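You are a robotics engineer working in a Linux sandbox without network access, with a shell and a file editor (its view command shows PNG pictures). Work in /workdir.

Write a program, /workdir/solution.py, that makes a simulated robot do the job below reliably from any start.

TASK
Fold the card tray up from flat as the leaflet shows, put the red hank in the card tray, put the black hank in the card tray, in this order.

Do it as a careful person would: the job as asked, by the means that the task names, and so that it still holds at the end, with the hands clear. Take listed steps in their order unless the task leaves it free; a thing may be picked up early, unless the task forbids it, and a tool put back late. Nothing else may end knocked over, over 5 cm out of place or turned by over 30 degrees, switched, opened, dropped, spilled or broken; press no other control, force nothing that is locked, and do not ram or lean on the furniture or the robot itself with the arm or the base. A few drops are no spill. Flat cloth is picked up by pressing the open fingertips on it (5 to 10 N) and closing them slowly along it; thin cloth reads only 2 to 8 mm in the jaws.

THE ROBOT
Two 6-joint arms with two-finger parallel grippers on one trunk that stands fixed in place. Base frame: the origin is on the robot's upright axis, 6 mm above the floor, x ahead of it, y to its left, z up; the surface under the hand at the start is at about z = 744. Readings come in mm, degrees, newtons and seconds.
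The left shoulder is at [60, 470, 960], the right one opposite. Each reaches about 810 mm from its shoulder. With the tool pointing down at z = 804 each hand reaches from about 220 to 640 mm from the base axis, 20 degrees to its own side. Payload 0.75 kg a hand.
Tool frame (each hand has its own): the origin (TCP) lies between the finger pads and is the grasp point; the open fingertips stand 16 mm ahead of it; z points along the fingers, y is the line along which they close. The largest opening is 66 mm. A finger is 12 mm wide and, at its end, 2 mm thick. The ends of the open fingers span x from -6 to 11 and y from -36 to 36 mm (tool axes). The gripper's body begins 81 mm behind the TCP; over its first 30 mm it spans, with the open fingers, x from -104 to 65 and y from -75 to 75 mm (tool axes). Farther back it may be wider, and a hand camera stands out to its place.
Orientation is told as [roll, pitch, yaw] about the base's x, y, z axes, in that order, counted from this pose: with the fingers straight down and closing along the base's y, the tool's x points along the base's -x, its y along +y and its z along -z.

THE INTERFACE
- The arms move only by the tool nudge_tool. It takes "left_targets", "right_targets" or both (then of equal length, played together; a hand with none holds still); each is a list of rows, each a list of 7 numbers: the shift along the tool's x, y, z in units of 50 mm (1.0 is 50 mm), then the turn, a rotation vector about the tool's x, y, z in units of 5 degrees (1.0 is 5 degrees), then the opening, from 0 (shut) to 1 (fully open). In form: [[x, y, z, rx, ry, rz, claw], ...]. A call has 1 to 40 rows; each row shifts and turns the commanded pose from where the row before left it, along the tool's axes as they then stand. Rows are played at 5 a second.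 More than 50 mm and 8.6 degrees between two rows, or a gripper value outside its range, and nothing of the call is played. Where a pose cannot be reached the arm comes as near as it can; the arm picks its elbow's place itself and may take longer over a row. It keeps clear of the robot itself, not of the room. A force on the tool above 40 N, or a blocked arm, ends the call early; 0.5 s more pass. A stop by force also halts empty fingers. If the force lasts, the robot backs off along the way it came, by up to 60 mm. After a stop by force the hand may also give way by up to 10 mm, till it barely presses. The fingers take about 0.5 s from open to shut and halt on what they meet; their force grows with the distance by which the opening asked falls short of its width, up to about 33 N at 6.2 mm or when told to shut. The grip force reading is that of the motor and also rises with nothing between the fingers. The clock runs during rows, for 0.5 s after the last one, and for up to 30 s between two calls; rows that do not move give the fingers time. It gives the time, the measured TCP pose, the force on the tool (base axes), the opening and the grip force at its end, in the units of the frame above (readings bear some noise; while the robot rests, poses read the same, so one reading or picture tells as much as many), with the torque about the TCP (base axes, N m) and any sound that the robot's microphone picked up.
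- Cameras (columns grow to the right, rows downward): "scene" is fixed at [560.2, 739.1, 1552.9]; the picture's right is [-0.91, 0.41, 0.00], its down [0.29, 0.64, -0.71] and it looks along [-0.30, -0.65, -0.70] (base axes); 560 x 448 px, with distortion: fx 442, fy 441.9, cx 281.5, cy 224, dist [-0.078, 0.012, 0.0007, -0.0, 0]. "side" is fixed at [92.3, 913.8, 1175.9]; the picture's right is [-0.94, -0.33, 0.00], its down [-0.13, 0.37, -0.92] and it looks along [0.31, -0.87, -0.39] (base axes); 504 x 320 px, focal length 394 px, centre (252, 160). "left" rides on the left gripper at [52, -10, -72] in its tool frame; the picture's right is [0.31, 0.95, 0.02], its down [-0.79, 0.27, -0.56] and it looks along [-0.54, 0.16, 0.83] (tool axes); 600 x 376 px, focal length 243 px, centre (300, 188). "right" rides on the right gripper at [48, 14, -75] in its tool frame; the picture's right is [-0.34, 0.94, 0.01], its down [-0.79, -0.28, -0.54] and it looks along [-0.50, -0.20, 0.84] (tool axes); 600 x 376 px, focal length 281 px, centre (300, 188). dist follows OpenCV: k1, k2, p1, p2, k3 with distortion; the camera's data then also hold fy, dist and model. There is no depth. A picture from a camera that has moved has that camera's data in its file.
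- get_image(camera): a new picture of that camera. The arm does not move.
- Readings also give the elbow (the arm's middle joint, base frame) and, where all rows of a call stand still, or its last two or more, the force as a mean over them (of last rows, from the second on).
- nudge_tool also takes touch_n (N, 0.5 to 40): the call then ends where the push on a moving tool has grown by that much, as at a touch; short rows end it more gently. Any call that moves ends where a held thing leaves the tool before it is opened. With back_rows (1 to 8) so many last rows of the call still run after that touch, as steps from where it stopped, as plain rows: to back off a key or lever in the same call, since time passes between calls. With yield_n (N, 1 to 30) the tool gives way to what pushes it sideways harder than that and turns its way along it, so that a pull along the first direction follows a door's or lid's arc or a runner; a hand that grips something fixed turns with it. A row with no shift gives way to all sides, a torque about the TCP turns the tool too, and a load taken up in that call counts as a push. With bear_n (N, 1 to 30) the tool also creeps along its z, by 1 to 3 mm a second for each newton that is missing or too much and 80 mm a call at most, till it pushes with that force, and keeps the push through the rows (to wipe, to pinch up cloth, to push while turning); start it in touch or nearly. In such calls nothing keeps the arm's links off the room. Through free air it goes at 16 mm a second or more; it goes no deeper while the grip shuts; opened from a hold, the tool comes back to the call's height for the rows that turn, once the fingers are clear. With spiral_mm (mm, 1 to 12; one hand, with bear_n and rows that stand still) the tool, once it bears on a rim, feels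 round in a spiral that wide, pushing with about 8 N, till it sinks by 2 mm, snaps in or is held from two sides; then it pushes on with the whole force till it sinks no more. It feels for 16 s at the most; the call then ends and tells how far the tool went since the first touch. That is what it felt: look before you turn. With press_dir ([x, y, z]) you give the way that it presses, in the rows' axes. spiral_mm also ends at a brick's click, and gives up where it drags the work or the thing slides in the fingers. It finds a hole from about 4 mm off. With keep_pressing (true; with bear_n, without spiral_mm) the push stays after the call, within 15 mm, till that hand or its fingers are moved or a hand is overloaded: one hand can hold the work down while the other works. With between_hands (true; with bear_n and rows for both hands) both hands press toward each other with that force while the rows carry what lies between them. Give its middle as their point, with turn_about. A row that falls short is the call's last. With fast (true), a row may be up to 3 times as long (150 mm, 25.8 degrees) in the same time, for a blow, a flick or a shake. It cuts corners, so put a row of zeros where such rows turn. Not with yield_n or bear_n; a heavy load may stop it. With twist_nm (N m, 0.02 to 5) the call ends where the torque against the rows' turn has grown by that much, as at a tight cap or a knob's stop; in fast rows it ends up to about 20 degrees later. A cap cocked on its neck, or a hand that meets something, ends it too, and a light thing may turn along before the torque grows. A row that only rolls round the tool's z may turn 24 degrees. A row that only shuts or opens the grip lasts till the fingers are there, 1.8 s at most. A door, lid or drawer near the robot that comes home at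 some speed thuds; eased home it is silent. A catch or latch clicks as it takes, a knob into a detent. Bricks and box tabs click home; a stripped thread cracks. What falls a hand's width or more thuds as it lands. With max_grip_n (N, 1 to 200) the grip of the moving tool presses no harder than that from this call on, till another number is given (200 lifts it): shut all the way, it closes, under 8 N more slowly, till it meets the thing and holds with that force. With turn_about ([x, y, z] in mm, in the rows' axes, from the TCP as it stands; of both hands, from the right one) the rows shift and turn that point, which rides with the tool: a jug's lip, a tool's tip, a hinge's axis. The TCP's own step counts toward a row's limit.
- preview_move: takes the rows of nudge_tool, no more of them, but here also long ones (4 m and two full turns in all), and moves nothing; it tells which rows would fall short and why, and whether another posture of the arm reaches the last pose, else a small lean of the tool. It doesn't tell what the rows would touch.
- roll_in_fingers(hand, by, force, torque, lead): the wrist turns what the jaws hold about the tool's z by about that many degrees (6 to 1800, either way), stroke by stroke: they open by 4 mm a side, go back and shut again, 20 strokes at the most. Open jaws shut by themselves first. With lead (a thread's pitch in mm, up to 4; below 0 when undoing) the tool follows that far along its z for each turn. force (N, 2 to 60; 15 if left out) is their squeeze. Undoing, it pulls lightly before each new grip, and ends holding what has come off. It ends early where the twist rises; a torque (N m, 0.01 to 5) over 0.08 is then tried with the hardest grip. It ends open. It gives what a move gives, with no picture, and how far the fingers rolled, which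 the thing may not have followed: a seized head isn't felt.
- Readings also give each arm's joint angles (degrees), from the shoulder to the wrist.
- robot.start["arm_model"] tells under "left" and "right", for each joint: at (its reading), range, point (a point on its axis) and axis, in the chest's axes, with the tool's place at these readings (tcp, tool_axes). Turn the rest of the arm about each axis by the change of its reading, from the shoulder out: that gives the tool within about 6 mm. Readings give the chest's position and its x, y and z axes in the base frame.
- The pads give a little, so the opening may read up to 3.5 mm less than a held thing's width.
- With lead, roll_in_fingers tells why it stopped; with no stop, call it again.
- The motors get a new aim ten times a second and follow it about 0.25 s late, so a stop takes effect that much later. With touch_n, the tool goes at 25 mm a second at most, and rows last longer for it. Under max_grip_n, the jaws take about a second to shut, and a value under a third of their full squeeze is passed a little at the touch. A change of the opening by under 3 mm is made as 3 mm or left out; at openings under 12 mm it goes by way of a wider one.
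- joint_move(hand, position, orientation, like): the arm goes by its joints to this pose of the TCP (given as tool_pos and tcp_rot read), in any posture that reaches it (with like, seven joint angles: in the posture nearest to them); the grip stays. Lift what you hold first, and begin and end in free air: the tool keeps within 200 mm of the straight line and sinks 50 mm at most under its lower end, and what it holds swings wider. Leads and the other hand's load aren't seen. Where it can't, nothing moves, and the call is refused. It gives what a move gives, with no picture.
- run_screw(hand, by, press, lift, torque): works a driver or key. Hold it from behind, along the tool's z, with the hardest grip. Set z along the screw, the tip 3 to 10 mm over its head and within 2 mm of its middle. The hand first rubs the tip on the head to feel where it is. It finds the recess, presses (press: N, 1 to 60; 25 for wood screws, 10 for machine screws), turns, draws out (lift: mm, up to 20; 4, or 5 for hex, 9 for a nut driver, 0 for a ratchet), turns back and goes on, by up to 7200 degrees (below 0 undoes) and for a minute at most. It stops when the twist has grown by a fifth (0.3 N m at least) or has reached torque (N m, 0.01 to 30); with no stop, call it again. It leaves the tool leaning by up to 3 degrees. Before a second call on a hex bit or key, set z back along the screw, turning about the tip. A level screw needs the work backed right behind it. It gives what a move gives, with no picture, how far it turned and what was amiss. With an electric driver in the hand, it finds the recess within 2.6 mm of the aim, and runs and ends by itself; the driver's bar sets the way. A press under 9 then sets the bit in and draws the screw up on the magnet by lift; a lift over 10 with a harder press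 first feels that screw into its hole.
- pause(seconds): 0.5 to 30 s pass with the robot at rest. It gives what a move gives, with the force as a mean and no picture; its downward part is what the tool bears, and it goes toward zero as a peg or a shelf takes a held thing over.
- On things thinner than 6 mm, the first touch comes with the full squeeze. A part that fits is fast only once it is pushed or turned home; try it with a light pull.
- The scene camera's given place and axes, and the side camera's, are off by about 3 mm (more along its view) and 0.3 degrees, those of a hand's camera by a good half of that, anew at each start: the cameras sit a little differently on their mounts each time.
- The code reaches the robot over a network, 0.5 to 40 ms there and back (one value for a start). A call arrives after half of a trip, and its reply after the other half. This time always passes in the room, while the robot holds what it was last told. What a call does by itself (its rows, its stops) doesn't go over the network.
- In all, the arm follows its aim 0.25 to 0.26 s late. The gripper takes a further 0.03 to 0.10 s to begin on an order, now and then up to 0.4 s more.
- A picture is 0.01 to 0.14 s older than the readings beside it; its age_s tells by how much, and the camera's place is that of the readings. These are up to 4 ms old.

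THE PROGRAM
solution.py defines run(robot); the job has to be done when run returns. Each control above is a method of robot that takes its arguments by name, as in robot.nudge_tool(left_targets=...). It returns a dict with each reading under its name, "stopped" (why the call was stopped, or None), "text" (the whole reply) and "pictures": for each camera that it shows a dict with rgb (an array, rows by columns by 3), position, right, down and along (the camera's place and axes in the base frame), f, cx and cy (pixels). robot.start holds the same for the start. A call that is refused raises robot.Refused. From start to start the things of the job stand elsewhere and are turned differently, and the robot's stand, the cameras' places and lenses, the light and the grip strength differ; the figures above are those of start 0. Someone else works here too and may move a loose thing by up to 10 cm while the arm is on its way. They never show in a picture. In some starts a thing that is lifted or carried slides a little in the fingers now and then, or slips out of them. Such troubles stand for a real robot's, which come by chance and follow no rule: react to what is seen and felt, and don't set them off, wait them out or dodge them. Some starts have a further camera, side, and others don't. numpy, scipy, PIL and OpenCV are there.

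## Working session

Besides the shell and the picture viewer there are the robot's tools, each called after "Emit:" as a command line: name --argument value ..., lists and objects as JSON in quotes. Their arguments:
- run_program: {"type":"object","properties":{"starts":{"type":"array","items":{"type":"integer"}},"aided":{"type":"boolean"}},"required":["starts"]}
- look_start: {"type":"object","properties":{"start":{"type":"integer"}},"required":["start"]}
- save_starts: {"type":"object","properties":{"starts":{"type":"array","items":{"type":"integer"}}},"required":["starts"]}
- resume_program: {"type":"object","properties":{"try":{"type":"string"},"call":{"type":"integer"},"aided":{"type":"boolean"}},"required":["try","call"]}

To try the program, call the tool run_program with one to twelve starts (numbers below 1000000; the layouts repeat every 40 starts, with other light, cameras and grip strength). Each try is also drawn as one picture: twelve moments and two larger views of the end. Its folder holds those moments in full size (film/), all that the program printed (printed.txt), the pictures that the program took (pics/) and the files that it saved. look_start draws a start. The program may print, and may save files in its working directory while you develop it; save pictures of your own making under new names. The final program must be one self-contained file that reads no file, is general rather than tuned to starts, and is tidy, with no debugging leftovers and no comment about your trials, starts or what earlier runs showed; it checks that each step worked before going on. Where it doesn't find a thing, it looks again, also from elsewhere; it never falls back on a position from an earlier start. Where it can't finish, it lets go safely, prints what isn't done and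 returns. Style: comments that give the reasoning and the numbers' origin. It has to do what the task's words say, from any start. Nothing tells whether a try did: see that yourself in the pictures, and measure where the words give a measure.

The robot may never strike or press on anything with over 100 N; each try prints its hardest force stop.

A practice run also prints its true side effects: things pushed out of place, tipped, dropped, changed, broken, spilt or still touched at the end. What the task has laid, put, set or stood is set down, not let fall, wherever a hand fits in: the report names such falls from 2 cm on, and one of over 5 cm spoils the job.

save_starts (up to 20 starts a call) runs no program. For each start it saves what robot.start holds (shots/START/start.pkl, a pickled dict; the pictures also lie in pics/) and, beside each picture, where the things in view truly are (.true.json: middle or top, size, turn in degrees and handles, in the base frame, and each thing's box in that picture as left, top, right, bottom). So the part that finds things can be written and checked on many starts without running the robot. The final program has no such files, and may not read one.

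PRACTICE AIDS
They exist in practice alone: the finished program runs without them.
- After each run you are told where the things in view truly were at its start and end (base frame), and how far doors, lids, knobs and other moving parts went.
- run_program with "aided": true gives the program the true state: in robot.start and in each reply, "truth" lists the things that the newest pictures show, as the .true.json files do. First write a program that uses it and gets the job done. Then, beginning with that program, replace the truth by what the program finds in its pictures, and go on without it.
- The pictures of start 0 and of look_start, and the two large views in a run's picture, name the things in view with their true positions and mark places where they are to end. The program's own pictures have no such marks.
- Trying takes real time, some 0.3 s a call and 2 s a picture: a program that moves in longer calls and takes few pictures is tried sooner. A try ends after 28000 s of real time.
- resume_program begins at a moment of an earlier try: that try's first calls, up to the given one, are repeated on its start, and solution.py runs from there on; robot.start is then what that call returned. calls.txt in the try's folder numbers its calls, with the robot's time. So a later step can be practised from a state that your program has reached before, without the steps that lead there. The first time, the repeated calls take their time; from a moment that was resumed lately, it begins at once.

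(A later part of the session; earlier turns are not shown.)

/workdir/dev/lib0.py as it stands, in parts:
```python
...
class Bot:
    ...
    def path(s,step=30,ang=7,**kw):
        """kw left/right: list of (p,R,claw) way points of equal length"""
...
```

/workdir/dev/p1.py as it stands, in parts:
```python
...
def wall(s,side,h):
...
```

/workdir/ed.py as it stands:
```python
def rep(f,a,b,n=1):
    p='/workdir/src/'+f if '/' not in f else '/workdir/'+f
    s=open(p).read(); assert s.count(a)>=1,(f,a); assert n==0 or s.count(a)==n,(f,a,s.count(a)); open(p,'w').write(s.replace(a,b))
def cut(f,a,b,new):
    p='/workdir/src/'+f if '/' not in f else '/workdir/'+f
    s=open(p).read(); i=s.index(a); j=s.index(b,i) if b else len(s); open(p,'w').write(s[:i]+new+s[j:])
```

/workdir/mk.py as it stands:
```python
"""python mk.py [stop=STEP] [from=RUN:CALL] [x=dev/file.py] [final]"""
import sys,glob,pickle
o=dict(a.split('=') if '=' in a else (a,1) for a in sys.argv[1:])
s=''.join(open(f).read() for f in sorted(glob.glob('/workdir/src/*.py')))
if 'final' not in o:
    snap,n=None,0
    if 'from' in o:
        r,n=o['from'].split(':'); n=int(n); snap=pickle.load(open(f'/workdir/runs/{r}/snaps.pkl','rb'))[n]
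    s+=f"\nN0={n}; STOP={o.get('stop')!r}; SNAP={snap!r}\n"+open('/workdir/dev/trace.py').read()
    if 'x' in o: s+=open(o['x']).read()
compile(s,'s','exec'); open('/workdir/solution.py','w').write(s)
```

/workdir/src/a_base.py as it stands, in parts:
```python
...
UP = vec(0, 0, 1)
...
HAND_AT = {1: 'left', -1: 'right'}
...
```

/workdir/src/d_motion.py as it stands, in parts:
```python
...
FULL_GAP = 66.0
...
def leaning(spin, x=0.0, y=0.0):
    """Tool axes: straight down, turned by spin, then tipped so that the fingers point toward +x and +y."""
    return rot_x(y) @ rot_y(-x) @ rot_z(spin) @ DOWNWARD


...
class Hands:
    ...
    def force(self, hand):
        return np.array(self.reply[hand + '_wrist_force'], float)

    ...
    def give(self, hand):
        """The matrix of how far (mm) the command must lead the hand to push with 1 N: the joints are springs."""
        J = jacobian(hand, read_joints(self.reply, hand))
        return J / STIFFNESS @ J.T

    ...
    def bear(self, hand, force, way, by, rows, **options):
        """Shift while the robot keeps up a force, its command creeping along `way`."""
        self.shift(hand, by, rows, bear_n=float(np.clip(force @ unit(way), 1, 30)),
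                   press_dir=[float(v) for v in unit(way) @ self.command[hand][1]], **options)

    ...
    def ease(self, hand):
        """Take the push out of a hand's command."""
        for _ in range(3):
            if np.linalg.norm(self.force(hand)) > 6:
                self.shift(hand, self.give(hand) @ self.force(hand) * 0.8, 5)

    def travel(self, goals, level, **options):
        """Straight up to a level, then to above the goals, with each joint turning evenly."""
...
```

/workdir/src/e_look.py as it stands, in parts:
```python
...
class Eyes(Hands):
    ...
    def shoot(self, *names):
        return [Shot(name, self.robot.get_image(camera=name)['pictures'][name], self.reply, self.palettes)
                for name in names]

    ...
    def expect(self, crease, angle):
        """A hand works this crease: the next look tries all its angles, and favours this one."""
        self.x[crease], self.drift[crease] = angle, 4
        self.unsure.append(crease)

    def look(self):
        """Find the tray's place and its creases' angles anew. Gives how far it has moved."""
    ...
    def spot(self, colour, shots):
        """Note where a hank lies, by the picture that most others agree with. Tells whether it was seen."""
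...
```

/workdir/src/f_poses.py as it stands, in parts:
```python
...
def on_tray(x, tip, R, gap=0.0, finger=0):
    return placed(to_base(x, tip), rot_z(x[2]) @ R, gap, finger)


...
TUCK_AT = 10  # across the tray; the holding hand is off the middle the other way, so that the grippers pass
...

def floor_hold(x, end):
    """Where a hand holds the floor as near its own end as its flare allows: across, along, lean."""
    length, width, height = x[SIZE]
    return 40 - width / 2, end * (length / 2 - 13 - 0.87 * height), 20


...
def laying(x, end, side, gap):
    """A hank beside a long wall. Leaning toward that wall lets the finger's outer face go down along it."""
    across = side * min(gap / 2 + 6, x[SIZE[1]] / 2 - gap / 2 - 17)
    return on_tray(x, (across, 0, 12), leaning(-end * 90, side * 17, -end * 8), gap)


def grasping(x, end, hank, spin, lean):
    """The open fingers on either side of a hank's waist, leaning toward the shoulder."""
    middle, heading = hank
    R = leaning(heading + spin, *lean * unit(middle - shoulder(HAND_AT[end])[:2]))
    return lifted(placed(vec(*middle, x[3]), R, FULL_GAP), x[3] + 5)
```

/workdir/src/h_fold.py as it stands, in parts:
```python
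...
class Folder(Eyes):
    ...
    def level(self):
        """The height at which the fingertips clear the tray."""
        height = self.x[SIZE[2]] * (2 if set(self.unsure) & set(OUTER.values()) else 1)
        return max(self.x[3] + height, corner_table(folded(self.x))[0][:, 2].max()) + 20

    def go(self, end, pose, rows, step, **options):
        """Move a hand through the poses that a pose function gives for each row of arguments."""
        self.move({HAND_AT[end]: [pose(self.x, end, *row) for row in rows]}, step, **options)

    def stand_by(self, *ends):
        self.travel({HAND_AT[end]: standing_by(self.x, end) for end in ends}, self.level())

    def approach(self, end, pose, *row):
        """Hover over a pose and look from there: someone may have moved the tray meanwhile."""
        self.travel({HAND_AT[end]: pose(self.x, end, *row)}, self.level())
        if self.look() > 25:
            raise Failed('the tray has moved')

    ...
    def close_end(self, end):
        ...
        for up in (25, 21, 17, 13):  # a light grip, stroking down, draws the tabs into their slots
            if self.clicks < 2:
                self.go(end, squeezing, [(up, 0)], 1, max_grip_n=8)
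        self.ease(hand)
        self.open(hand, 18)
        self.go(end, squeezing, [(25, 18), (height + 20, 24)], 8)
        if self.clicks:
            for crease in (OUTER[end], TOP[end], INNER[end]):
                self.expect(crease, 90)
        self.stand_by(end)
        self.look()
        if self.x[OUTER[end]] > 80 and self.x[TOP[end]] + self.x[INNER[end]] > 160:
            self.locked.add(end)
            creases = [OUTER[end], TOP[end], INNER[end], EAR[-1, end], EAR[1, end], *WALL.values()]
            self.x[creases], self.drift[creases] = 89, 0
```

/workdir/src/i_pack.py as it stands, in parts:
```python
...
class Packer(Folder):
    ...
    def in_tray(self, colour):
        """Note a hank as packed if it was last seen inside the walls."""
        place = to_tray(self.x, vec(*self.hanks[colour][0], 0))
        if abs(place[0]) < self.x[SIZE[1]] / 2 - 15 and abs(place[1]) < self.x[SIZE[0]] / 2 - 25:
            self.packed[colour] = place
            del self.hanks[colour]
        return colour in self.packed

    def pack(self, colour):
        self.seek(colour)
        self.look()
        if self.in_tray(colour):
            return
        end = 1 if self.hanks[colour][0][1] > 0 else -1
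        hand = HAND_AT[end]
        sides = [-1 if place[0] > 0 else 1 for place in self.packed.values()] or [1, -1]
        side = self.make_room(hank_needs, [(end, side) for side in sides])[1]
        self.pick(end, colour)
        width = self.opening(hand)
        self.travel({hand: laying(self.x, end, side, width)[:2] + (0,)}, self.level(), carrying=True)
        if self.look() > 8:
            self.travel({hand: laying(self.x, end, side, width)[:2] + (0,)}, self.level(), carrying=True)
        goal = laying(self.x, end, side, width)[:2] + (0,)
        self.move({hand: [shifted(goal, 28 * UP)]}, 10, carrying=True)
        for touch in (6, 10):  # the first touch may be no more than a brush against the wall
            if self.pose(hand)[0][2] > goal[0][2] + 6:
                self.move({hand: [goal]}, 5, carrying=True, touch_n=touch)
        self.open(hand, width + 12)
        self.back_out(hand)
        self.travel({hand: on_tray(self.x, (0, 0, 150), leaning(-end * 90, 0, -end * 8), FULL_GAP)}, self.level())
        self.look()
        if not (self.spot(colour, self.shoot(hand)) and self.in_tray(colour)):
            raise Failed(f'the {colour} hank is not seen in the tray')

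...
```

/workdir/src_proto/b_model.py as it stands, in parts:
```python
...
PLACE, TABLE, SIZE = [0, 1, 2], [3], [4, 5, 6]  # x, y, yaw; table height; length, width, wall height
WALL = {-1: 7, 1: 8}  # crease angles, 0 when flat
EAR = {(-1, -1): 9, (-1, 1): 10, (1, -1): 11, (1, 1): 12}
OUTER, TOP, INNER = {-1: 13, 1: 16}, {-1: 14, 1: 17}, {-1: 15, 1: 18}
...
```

```bash
cd /workdir && cat > tmp/e1.py <<'EOF'
import sys; sys.path.insert(0,'/workdir')
from ed import *
rep('i_pack.py',"""        self.travel({hand: on_tray(self.x, (0, 0, 150), leaning(-end * 90, 0, -end * 8), FULL_GAP)}, self.level())
        self.look()
        if not (self.spot(colour, self.shoot(hand)) and self.in_tray(colour)):
""","""        self.travel({hand: overlooking(self.x, end)}, self.level())
        self.look()
        if not (self.spot(colour, self.shoot(*self.fixed, hand)) and self.in_tray(colour)):
""")
rep('f_poses.py',"""def grasping(""",'''def overlooking(x, end):
    """The hand's camera, which looks back past the fingers, has the whole floor of the tray in view."""
    return on_tray(x, (0, end * 50, 150), leaning(-end * 90, 0, -end * 8), FULL_GAP)


def grasping(''')
rep('f_poses.py',"(across, 0, 12)","(across, 0, 10)")
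rep('i_pack.py',"goal[0][2] + 6:","goal[0][2] + 3:")
rep('d_motion.py',"""        for _ in range(3):
            if np.linalg.norm(self.force(hand)) > 6:
""","""        for least in (7, 11, 11):  # friction alone reads as up to 8 N
            if np.linalg.norm(self.force(hand)) > least:
""")
rep('f_poses.py',"""def floor_hold(""",'''def seating(x, end, up):
    """The shut fingers on top of a doubled end wall."""
    length, _, height = x[SIZE]
    return on_tray(x, (TUCK_AT, end * (length / 2 - 5), height + up), leaning(-end * 90, 0, -end * 5))


def floor_hold(''')
rep('h_fold.py',"""                self.expect(crease, 90)
        self.stand_by(end)
        self.look()
        if self.x[OUTER[end]] > 80 and self.x[TOP[end]] + self.x[INNER[end]] > 160:
            self.locked.add(end)
            creases = [OUTER[end], TOP[end], INNER[end], EAR[-1, end], EAR[1, end], *WALL.values()]
            self.x[creases], self.drift[creases] = 89, 0
""","""                self.expect(crease, 90)
        self.stand_by(end)
        self.look()
        if self.x[OUTER[end]] > 80 and self.x[TOP[end]] + self.x[INNER[end]] > 160:
            self.locked.add(end)
            creases = [OUTER[end], TOP[end], INNER[end], EAR[-1, end], EAR[1, end], *WALL.values()]
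            self.x[creases], self.drift[creases] = 89, 0
            self.seat(end)

    def seat(self, end):
        \"\"\"Press on a closed end, so that its tabs go fully into their slots.\"\"\"
        hand = HAND_AT[end]
        self.stand_by(-end)
        self.approach(end, seating, 12)
        self.go(end, seating, [(12,), (5,)], 6)
        self.bear(hand, -12 * UP, self.give(hand) @ -UP, 0 * UP, 14)
        self.stand_by(end)
""")
EOF
python tmp/e1.py && python mk.py
```

```text
(no output)
```

Emit:
run_program --starts '[1,2,3,7]' --aided true

```text
start 1: the program ran to its end; ended at 853 s after 683 calls; force stops 0; side effects: none; picture: runs/051_start1/film.png
truly, at the start (base frame, mm): card tray middle [444.0, -141.0, 756.0], turned -65.0 degrees; red hank middle [561.0, 336.0, 766.0], turned 7.0 degrees; card tray inside top [447.0, -140.0, 757.0], turned -65.0 degrees; black hank middle [392.0, -393.0, 766.0], turned 134.0 degrees; card tray left inner wall middle [364.0, 32.0, 756.0], turned to 0.0 degrees (shut 90.0, open 0.0); card tray left wall top middle [377.0, 6.0, 756.0], turned to 0.0 degrees (shut 90.0, open 0.0); card tray front wall middle [357.0, -181.0, 756.0], turned to 0.0 degrees (shut 90.0, open 0.0); card tray left outer wall middle [389.0, -21.0, 756.0], turned to 0.0 degrees (shut 90.0, open 0.0); card tray right front ear middle [414.0, -302.0, 756.0], turned to 0.0 degrees (shut 90.0, open 0.0); card tray left back ear middle [474.0, 19.0, 756.0], turned to 0.0 degrees (shut 90.0, open 0.0); card tray left front ear middle [303.0, -59.0, 756.0], turned to 0.0 degrees (shut 90.0, open 0.0); card tray right outer wall middle [499.0, -262.0, 756.0], turned to 0.0 degrees (shut 90.0, open 0.0); card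 tray right wall top middle [511.0, -289.0, 756.0], turned to 0.0 degrees (shut 90.0, open 0.0); card tray right inner wall middle [523.0, -315.0, 756.0], turned to 0.0 degrees (shut 90.0, open 0.0); card tray back wall middle [531.0, -102.0, 756.0], turned to 0.0 degrees (shut 90.0, open 0.0); card tray right back ear middle [585.0, -223.0, 756.0], turned to 0.0 degrees (shut 90.0, open 0.0)
truly, at the end (base frame, mm): card tray middle [398.0, -76.0, 756.0], turned -80.0 degrees; red hank middle [561.0, 336.0, 766.0], turned 7.0 degrees; card tray inside top [402.0, -75.0, 757.0], turned -80.0 degrees; black hank middle [392.0, -393.0, 766.0], turned 134.0 degrees; card tray right front ear middle [351.0, -220.0, 781.0], turned to -0.8 degrees (shut 90.0, open 0.0); card tray right inner wall middle [433.0, -264.0, 756.0], turned to -0.0 degrees (shut 90.0, open 0.0); card tray right wall top middle [427.0, -235.0, 756.0], turned to -0.0 degrees (shut 90.0, open 0.0); card tray right outer wall middle [422.0, -206.0, 756.0], turned to 0.0 degrees (shut 90.0, open 0.0); card tray left inner wall middle [363.0, 112.0, 756.0], turned to -0.0 degrees (shut 90.0, open 0.0); card tray right back ear middle [515.0, -190.0, 756.0], turned to 0.0 degrees (shut 90.0, open 0.0); card tray front wall middle [327.0, -89.0, 782.0], turned to 84.3 degrees (shut 90.0, open 0.0); card tray left wall top middle [368.0, 84.0, 756.0], turned to -0.0 degrees (shut 90.0, open 0.0)
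truly, parts that move: card tray left inner wall turns from 90 (shut) to 0 (open) degrees: 0 at the start, 0 to 0 on the way, -0 at the end; card tray left wall top turns from 90 (shut) to 0 (open) degrees: 0 at the start, 0 to 0 on the way, -0 at the end; card tray front wall turns from 90 (shut) to 0 (open) degrees: 0 at the start, 0 to 142.9 on the way, 84.3 at the end; card tray left outer wall turns from 90 (shut) to 0 (open) degrees: 0 at the start, 0 to 2.1 on the way, 0 at the end; card tray right front ear turns from 90 (shut) to 0 (open) degrees: 0 at the start, -13.7 to 0 on the way, -0.8 at the end; card tray left back ear turns from 90 (shut) to 0 (open) degrees: 0 at the start, 0 to 2 on the way, 0.6 at the end; card tray left front ear turns from 90 (shut) to 0 (open) degrees: 0 at the start, -13.7 to 0 on the way, -0.8 at the end; card tray right outer wall turns from 90 (shut) to 0 (open) degrees: 0 at the start, 0 to 0 on the way, 0 at the end

start 2: the program ran to its end; ended at 899 s after 594 calls; force stops 0; side effects: none; picture: runs/051_start2/film.png
truly, at the start (base frame, mm): card tray middle [451.0, 11.0, 746.0], turned -101.0 degrees; red hank middle [568.0, 321.0, 757.0], turned 88.0 degrees; card tray inside top [455.0, 10.0, 747.0], turned -101.0 degrees; black hank middle [399.0, -291.0, 757.0], turned -172.0 degrees; card tray right inner wall middle [416.0, -174.0, 746.0], turned to 0.0 degrees (shut 90.0, open 0.0); card tray right wall top middle [421.0, -144.0, 746.0], turned to 0.0 degrees (shut 90.0, open 0.0); card tray right outer wall middle [427.0, -114.0, 746.0], turned to 0.0 degrees (shut 90.0, open 0.0); card tray right front ear middle [324.0, -99.0, 746.0], turned to 0.0 degrees (shut 90.0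, open 0.0); card tray left front ear middle [373.0, 159.0, 746.0], turned to 0.0 degrees (shut 90.0, open 0.0); card tray front wall middle [347.0, 31.0, 746.0], turned to 0.0 degrees (shut 90.0, open 0.0); card tray right back ear middle [529.0, -138.0, 746.0], turned to 0.0 degrees (shut 90.0, open 0.0); card tray left outer wall middle [475.0, 136.0, 746.0], turned to 0.0 degrees (shut 90.0, open 0.0); card tray left wall top middle [480.0, 166.0, 746.0], turned to 0.0 degrees (shut 90.0, open 0.0); card tray left inner wall middle [486.0, 195.0, 746.0], turned to 0.0 degrees (shut 90.0, open 0.0); card tray back wall middle [555.0, -9.0, 746.0], turned to 0.0 degrees (shut 90.0, open 0.0); card tray left back ear middle [578.0, 120.0, 746.0], turned to 0.0 degrees (shut 90.0, open 0.0)
truly, at the end (base frame, mm): card tray middle [409.0, 17.0, 746.0], turned -96.0 degrees; red hank middle [450.0, 22.0, 760.0], turned -91.0 degrees; card tray inside top [413.0, 17.0, 747.0], turned -96.0 degrees; black hank middle [380.0, 26.0, 760.0], turned 84.0 degrees; card tray left wall top middle [419.0, 113.0, 801.0], turned to 83.1 degrees (shut 90.0, open 0.0); card tray right wall top middle [399.0, -79.0, 801.0], turned to 85.4 degrees (shut 90.0, open 0.0); card tray left outer wall middle [420.0, 117.0, 773.0], turned to 89.5 degrees (shut 90.0, open 0.0); card tray right outer wall middle [398.0, -82.0, 773.0], turned to 89.5 degrees (shut 90.0, open 0.0); card tray right inner wall middle [399.0, -75.0, 774.0], turned to 93.8 degrees (shut 90.0, open 0.0)
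truly, parts that move: card tray right inner wall turns from 90 (shut) to 0 (open) degrees: 0 at the start, 0 to 110.2 on the way, 93.8 at the end; card tray right wall top turns from 90 (shut) to 0 (open) degrees: 0 at the start, 0 to 98.4 on the way, 85.4 at the end; card tray right outer wall turns from 90 (shut) to 0 (open) degrees: 0 at the start, 0 to 90.8 on the way, 89.5 at the end; card tray right front ear turns from 90 (shut) to 0 (open) degrees: 0 at the start, -8.9 to 141 on the way, 89.6 at the end; card tray left front ear turns from 90 (shut) to 0 (open) degrees: 0 at the start, -21.6 to 142 on the way, 89.6 at the end; card tray front wall turns from 90 (shut) to 0 (open) degrees: 0 at the start, 0 to 144 on the way, 89.3 at the end; card tray right back ear turns from 90 (shut) to 0 (open) degrees: 0 at the start, -23.8 to 138.3 on the way, 89.6 at the end; card tray left outer wall turns from 90 (shut) to 0 (open) degrees: 0 at the start, 0 to 90.5 on the way, 89.5 at the end

start 3: the program ran to its end; ended at 1007 s after 677 calls; force stops 0; side effects: none; picture: runs/051_start3/film.png
truly, at the start (base frame, mm): card tray middle [500.0, -20.0, 755.0], turned 92.0 degrees; red hank middle [430.0, 359.0, 766.0], turned -168.0 degrees; card tray inside top [495.0, -20.0, 757.0], turned 92.0 degrees; black hank middle [469.0, -422.0, 766.0], turned -66.0 degrees; card tray right back ear middle [389.0, 107.0, 755.0], turned to 0.0 degrees (shut 90.0, open 0.0); card tray right inner wall middle [494.0, 179.0, 755.0], turned to 0.0 degrees (shut 90.0, open 0.0); card tray right wall top middle [495.0, 145.0, 755.0], turned to 0.0 degrees (shut 90.0, open 0.0); card tray right outer wall middle [496.0, 110.0, 755.0], turned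 to 0.0 degrees (shut 90.0, open 0.0); card tray back wall middle [391.0, -23.0, 755.0], turned to 0.0 degrees (shut 90.0, open 0.0); card tray right front ear middle [603.0, 114.0, 755.0], turned to 0.0 degrees (shut 90.0, open 0.0); card tray left back ear middle [396.0, -153.0, 755.0], turned to 0.0 degrees (shut 90.0, open 0.0); card tray front wall middle [608.0, -16.0, 755.0], turned to 0.0 degrees (shut 90.0, open 0.0); card tray left outer wall middle [503.0, -150.0, 755.0], turned to 0.0 degrees (shut 90.0, open 0.0); card tray left wall top middle [504.0, -184.0, 755.0], turned to 0.0 degrees (shut 90.0, open 0.0); card tray left inner wall middle [505.0, -218.0, 755.0], turned to 0.0 degrees (shut 90.0, open 0.0)
truly, at the end (base frame, mm): card tray middle [445.0, -36.0, 755.0], turned 94.0 degrees; red hank middle [478.0, -33.0, 769.0], turned -85.0 degrees; card tray inside top [441.0, -36.0, 757.0], turned 94.0 degrees; black hank middle [417.0, -36.0, 769.0], turned 95.0 degrees; card tray left wall top middle [452.0, -131.0, 818.0], turned to 82.7 degrees (shut 90.0, open 0.0); card tray left outer wall middle [452.0, -134.0, 786.0], turned to 89.6 degrees (shut 90.0, open 0.0); card tray left inner wall middle [452.0, -127.0, 788.0], turned to 96.6 degrees (shut 90.0, open 0.0); card tray right wall top middle [438.0, 60.0, 818.0], turned to 83.4 degrees (shut 90.0, open 0.0)
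truly, parts that move: card tray right back ear turns from 90 (shut) to 0 (open) degrees: 0 at the start, -13.8 to 141.4 on the way, 89.6 at the end; card tray right inner wall turns from 90 (shut) to 0 (open) degrees: 0 at the start, 0 to 107.9 on the way, 95.9 at the end; card tray right wall top turns from 90 (shut) to 0 (open) degrees: 0 at the start, -0.1 to 98.3 on the way, 83.4 at the end; card tray right outer wall turns from 90 (shut) to 0 (open) degrees: 0 at the start, 0 to 90.4 on the way, 89.6 at the end; card tray back wall turns from 90 (shut) to 0 (open) degrees: 0 at the start, 0 to 141.5 on the way, 89.5 at the end; card tray right front ear turns from 90 (shut) to 0 (open) degrees: 0 at the start, -17.1 to 138.3 on the way, 89.6 at the end; card tray left back ear turns from 90 (shut) to 0 (open) degrees: 0 at the start, -13.8 to 141.7 on the way, 89.6 at the end; card tray front wall turns from 90 (shut) to 0 (open) degrees: 0 at the start, 0 to 142.6 on the way, 89.3 at the end

start 7: the program ran to its end; ended at 1197 s after 818 calls; force stops 3, the hardest at 50 N; side effects: none; picture: runs/051_start7/film.png
truly, at the start (base frame, mm): card tray middle [314.0, 37.0, 747.0], turned -83.0 degrees; red hank middle [370.0, 412.0, 757.0], turned -4.0 degrees; card tray inside top [319.0, 37.0, 748.0], turned -83.0 degrees; black hank middle [397.0, -266.0, 757.0], turned -144.0 degrees; card tray right outer wall middle [331.0, -107.0, 747.0], turned to 0.0 degrees (shut 90.0, open 0.0); card tray right wall top middle [335.0, -142.0, 747.0], turned to 0.0 degrees (shut 90.0, open 0.0); card tray right inner wall middle [339.0, -176.0, 747.0], turned to 0.0 degrees (shut 90.0, open 0.0); card tray right back ear middle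 [437.0, -94.0, 747.0], turned to 0.0 degrees (shut 90.0, open 0.0); card tray right front ear middle [225.0, -119.0, 747.0], turned to 0.0 degrees (shut 90.0, open 0.0); card tray left wall top middle [293.0, 215.0, 747.0], turned to 0.0 degrees (shut 90.0, open 0.0); card tray left back ear middle [403.0, 193.0, 747.0], turned to 0.0 degrees (shut 90.0, open 0.0); card tray left inner wall middle [289.0, 249.0, 747.0], turned to 0.0 degrees (shut 90.0, open 0.0); card tray left outer wall middle [297.0, 180.0, 747.0], turned to 0.0 degrees (shut 90.0, open 0.0); card tray back wall middle [421.0, 49.0, 747.0], turned to 0.0 degrees (shut 90.0, open 0.0); card tray front wall middle [207.0, 24.0, 747.0], turned to 0.0 degrees (shut 90.0, open 0.0); card tray left front ear middle [191.0, 168.0, 747.0], turned to 0.0 degrees (shut 90.0, open 0.0)
truly, at the end (base frame, mm): card tray middle [328.0, 42.0, 747.0], turned -87.0 degrees; red hank middle [370.0, 412.0, 757.0], turned -4.0 degrees; card tray inside top [333.0, 42.0, 748.0], turned -87.0 degrees; black hank middle [397.0, -266.0, 757.0], turned -144.0 degrees; card tray left wall top middle [322.0, 152.0, 810.0], turned to 83.3 degrees (shut 90.0, open 0.0); card tray left outer wall middle [322.0, 155.0, 778.0], turned to 89.6 degrees (shut 90.0, open 0.0); card tray right wall top middle [335.0, -68.0, 810.0], turned to 83.9 degrees (shut 90.0, open 0.0); card tray right outer wall middle [335.0, -72.0, 778.0], turned to 89.6 degrees (shut 90.0, open 0.0); card tray right inner wall middle [335.0, -64.0, 779.0], turned to 95.4 degrees (shut 90.0, open 0.0); card tray right back ear middle [377.0, -66.0, 777.0], turned to 89.6 degrees (shut 90.0, open 0.0)
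truly, parts that move: card tray right outer wall turns from 90 (shut) to 0 (open) degrees: 0 at the start, 0 to 90.4 on the way, 89.6 at the end; card tray right wall top turns from 90 (shut) to 0 (open) degrees: 0 at the start, 0 to 98.2 on the way, 83.9 at the end; card tray right inner wall turns from 90 (shut) to 0 (open) degrees: 0 at the start, 0 to 110.4 on the way, 95.4 at the end; card tray right back ear turns from 90 (shut) to 0 (open) degrees: 0 at the start, -25.4 to 140.7 on the way, 89.6 at the end; card tray right front ear turns from 90 (shut) to 0 (open) degrees: 0 at the start, -20.2 to 139.5 on the way, 89.6 at the end; card tray left wall top turns from 90 (shut) to 0 (open) degrees: 0 at the start, -0.1 to 98.5 on the way, 83.3 at the end; card tray left back ear turns from 90 (shut) to 0 (open) degrees: 0 at the start, -25.4 to 138.9 on the way, 89.6 at the end; card tray left inner wall turns from 90 (shut) to 0 (open) degrees: 0 at the start, -0.1 to 109.9 on the way, 96 at the end
```

```bash
cd /workdir; for r in 051_start1 051_start2 051_start3 051_start7; do echo "#### $r"; grep -E '^(==|While|   >>|END|Not|room|Trace)' runs/$r/out.txt | cut -c1-150 | awk '{ if ($0 ~ /^== prise/) {n++} else { if (n) printf("prise x%d\n",n); n=0; print } }' | grep -v -E '^room (ear|flap|tuck)' ; done
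```

```text
#### 051_start1
== survey() call 0 t=0 real=0
== raise_wall[-1 1] call 33 t=48 real=34
room wall_needs (-1, -1, -30) [21]
prise x3
== sweep[-1 -1 30] call 101 t=137 real=160
== raise_wall[1] call 123 t=168 real=200
== draw[-1 -1 384 -72 11] call 123 t=168 real=201
room wall_needs (1, -1, 45) [21]
prise x7
While trying to raise 1 long wall(s): the edge of the long wall would not lift
== let_go() call 237 t=304 real=364
== raise_wall[1] call 247 t=321 real=378
room wall_needs (1, -1, 45) [20]
prise x7
While trying to raise 1 long wall(s): the edge of the long wall would not lift
== let_go() call 346 t=437 real=520
== raise_wall[1] call 356 t=453 real=536
room wall_needs (1, -1, 45) [19]
prise x7
While trying to raise 1 long wall(s): the edge of the long wall would not lift
== let_go() call 455 t=569 real=679
== raise_wall[1] call 465 t=585 real=692
room wall_needs (1, -1, 45) [19]
prise x7
While trying to raise 1 long wall(s): the edge of the long wall would not lift
== let_go() call 564 t=700 real=835
== raise_wall[1] call 574 t=716 real=849
room wall_needs (1, -1, 45) [18]
prise x7
While trying to raise 1 long wall(s): the edge of the long wall would not lift
== let_go() call 673 t=832 real=986
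== let_go() call 678 t=844 real=995
Not done: raise 1 long wall(s); turn in the left front ear; turn in the left back ear; turn in the right front ear; turn in the right back ear; raise 
END call 683 t=853 real=999 F84 lf-1 lb1 rf-1 |398,-76 y10
#### 051_start2
== survey() call 0 t=0 real=0
== raise_wall[-1 1] call 33 t=48 real=33
room wall_needs (-1, 1, 45) [26]
prise x2
== sweep[1 -1 45] call 95 t=140 real=149
== raise_wall[1] call 116 t=172 real=190
== draw[-1 -1 405 8 -9] call 116 t=172 real=191
room wall_needs (1, -1, 45) [15]
prise x2
== sweep[-1 1 -45] call 189 t=275 real=304
== turn_ear[1 -1] call 211 t=309 real=348
== turn_ear[1 1] call 236 t=351 real=399
== turn_ear[-1 -1] call 251 t=381 real=440
== turn_ear[-1 1] call 276 t=424 real=488
== raise_flap[1] call 291 t=453 real=528
== raise_flap[-1] call 314 t=495 real=577
== close_end[-1] call 336 t=539 real=625
   >> 378 ['heard: click, click']
== close_end[1] call 397 t=634 real=738
   >> 429 ['heard: click, click']
== pack('red',) call 448 t=709 real=832
room hank_needs (1, 1) [43]
== pick(1, 'red') call 457 t=712 real=837
== pack('black',) call 480 t=744 real=862
room hank_needs (1, -1) [18]
== pick(1, 'black') call 489 t=748 real=867
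While trying to put the black hank in: the black hank is not where it was seen
== let_go() call 492 t=759 real=873
== pack('black',) call 501 t=774 real=882
room hank_needs (1, -1) [18]
== pick(1, 'black') call 510 t=776 real=887
While trying to put the black hank in: the black hank is not where it was seen
== let_go() call 513 t=787 real=892
== pack('black',) call 523 t=805 real=901
room hank_needs (-1, -1) [7]
== pick(-1, 'black') call 532 t=807 real=906
While trying to put the black hank in: the black hank is not seen in the tray
== let_go() call 554 t=837 real=929
== pack('black',) call 563 t=849 real=937
END call 594 t=899 real=967 F89 B89 lf90 lb90 rf90 rb90 Lo90 Lt83 Li96 Ro90 Rt85 Ri94 |409,17 y-6
#### 051_start3
== survey() call 0 t=0 real=0
== raise_wall[-1 1] call 33 t=48 real=34
room wall_needs (-1, -1, -5) [17]
prise x1
== sweep[-1 -1 5] call 77 t=113 real=115
== raise_wall[1] call 98 t=146 real=162
== draw[-1 -1 451 23 7] call 98 t=146 real=163
room wall_needs (1, 1, 70) [3]
prise x3
   >> 157 ['left hand out of reach, : row 9 (row 9: joint 2 at its end (1 is at the shoulder); short by 12.0 mm and 0.0 degrees)']
While trying to raise 1 long wall(s): an arm fell short
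== let_go() call 157 t=226 real=249
   >> 159 ['left hand out of reach, : row 5 (row 5: joint 2 at its end (1 is at the shoulder); short by 7.0 mm and 0.0 degrees)']
== raise_wall[1] call 170 t=246 real=269
== draw[-1 -1 454 -0 11] call 170 t=246 real=270
room wall_needs (1, 1, 70) [9]
prise x1
== sweep[1 1 70] call 225 t=324 real=348
== turn_ear[1 -1] call 247 t=359 real=392
== draw[-1 -1 448 3 7] call 247 t=359 real=393
== turn_ear[1 1] call 285 t=418 real=458
== draw[-1 -1 445 15 -1] call 285 t=418 real=459
== turn_ear[-1 -1] call 323 t=478 real=522
== draw[-1 -1 440 -27 3] call 323 t=478 real=523
== turn_ear[-1 1] call 361 t=538 real=587
== raise_flap[1] call 376 t=568 real=627
== raise_flap[-1] call 399 t=610 real=676
== close_end[-1] call 421 t=654 real=726
   >> 473 ['heard: click, click']
== close_end[1] call 492 t=761 real=849
== draw[-1 -1 443 2 3] call 492 t=761 real=849
   >> 538 ['heard: click, click']
== pack('red',) call 557 t=854 real=956
room hank_needs (1, 1) [29]
== pick(1, 'red') call 566 t=857 real=962
== pack('black',) call 588 t=884 real=983
== draw[-1 -1 443 -39 2] call 597 t=889 real=989
room hank_needs (-1, -1) [10]
== pick(-1, 'black') call 611 t=910 real=1004
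While trying to put the black hank in: the black hank is not seen in the tray
== let_go() call 633 t=936 real=1026
== pack('black',) call 643 t=949 real=1032
END call 677 t=1007 real=1063 F89 B90 lf90 lb90 rf90 rb90 Lo90 Lt83 Li97 Ro90 Rt83 Ri96 |445,-36 y4
#### 051_start7
== survey() call 0 t=0 real=0
== raise_wall[-1 1] call 33 t=49 real=34
room wall_needs (1, 1, 45) [37]
prise x2
== sweep[1 1 45] call 91 t=136 real=152
== raise_wall[-1] call 113 t=172 real=205
== draw[1 1 344 50 23] call 113 t=172 real=206
room wall_needs (-1, -1, 70) [-0]
prise x4
   >> 222 ['stopped in row 5 (left hand): the force on the tool passed its limit at 40 N (the readings are from after the stop); the commanded pose is
While trying to raise 1 long wall(s): stopped in row 5 (left hand): the force on the tool passed its limit at 40 N (the readings are from after the st
== let_go() call 222 t=325 real=387
== raise_wall[-1] call 231 t=339 real=396
room wall_needs (-1, -1, 70) [2]
prise x6
   >> 383 ['stopped in row 5 (right hand): the force on the tool passed its limit at 40 N (the readings are from after the stop); the commanded pose i
While trying to raise 1 long wall(s): stopped in row 5 (right hand): the force on the tool passed its limit at 40 N (the readings are from after the s
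== let_go() call 383 t=566 real=662
== raise_wall[-1] call 392 t=580 real=673
room wall_needs (-1, -1, 70) [10]
prise x1
   >> 418 ['stopped in row 5 (left hand): the force on the tool passed its limit at 50 N (the readings are from after the stop); the commanded pose is
While trying to raise 1 long wall(s): stopped in row 5 (left hand): the force on the tool passed its limit at 50 N (the readings are from after the st
== let_go() call 418 t=618 real=716
== raise_wall[-1] call 427 t=632 real=726
room wall_needs (-1, -1, 45) [17]
== sweep[-1 -1 -45] call 435 t=644 real=736
== turn_ear[1 -1] call 457 t=677 real=773
== draw[1 -1 329 36 -0] call 457 t=677 real=773
== turn_ear[1 1] call 495 t=736 real=833
== turn_ear[-1 -1] call 510 t=765 real=869
== turn_ear[-1 1] call 535 t=807 real=917
== raise_flap[1] call 550 t=837 real=954
== raise_flap[-1] call 573 t=879 real=998
== close_end[-1] call 595 t=924 real=1041
   >> 646 ['heard: click, click']
== close_end[1] call 665 t=1029 real=1155
   >> 688 ['stopped in row 6 (left hand): the held thing left the tool; the commanded pose is now the measured one']
   >> 698 ['heard: click, click']
== pack('red',) call 718 t=1106 real=1243
room hank_needs (1, 1) [65]
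== pick(1, 'red') call 727 t=1110 real=1247
While trying to put the red hank in: the red hank is not where it was seen
== let_go() call 729 t=1114 real=1249
== pack('red',) call 738 t=1124 real=1255
room hank_needs (1, 1) [65]
== pick(1, 'red') call 747 t=1126 real=1259
While trying to put the red hank in: the red hank is not where it was seen
== let_go() call 749 t=1130 real=1261
== pack('red',) call 758 t=1141 real=1268
room hank_needs (1, 1) [65]
== pick(1, 'red') call 767 t=1143 real=1272
While trying to put the red hank in: the red hank is not where it was seen
== let_go() call 769 t=1147 real=1274
== pack('red',) call 778 t=1158 real=1281
room hank_needs (1, 1) [65]
== pick(1, 'red') call 787 t=1160 real=1285
While trying to put the red hank in: the red hank is not where it was seen
== let_go() call 789 t=1164 real=1287
== pack('red',) call 798 t=1175 real=1293
room hank_needs (1, 1) [65]
== pick(1, 'red') call 807 t=1177 real=1297
While trying to put the red hank in: the red hank is not where it was seen
== let_go() call 809 t=1181 real=1299
== let_go() call 813 t=1189 real=1304
Not done: put the red hank in; put the black hank in
END call 818 t=1197 real=1308 F89 B89 lf90 lb90 rf90 rb90 Lo90 Lt83 Li96 Ro90 Rt84 Ri95 |328,42 y3
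```

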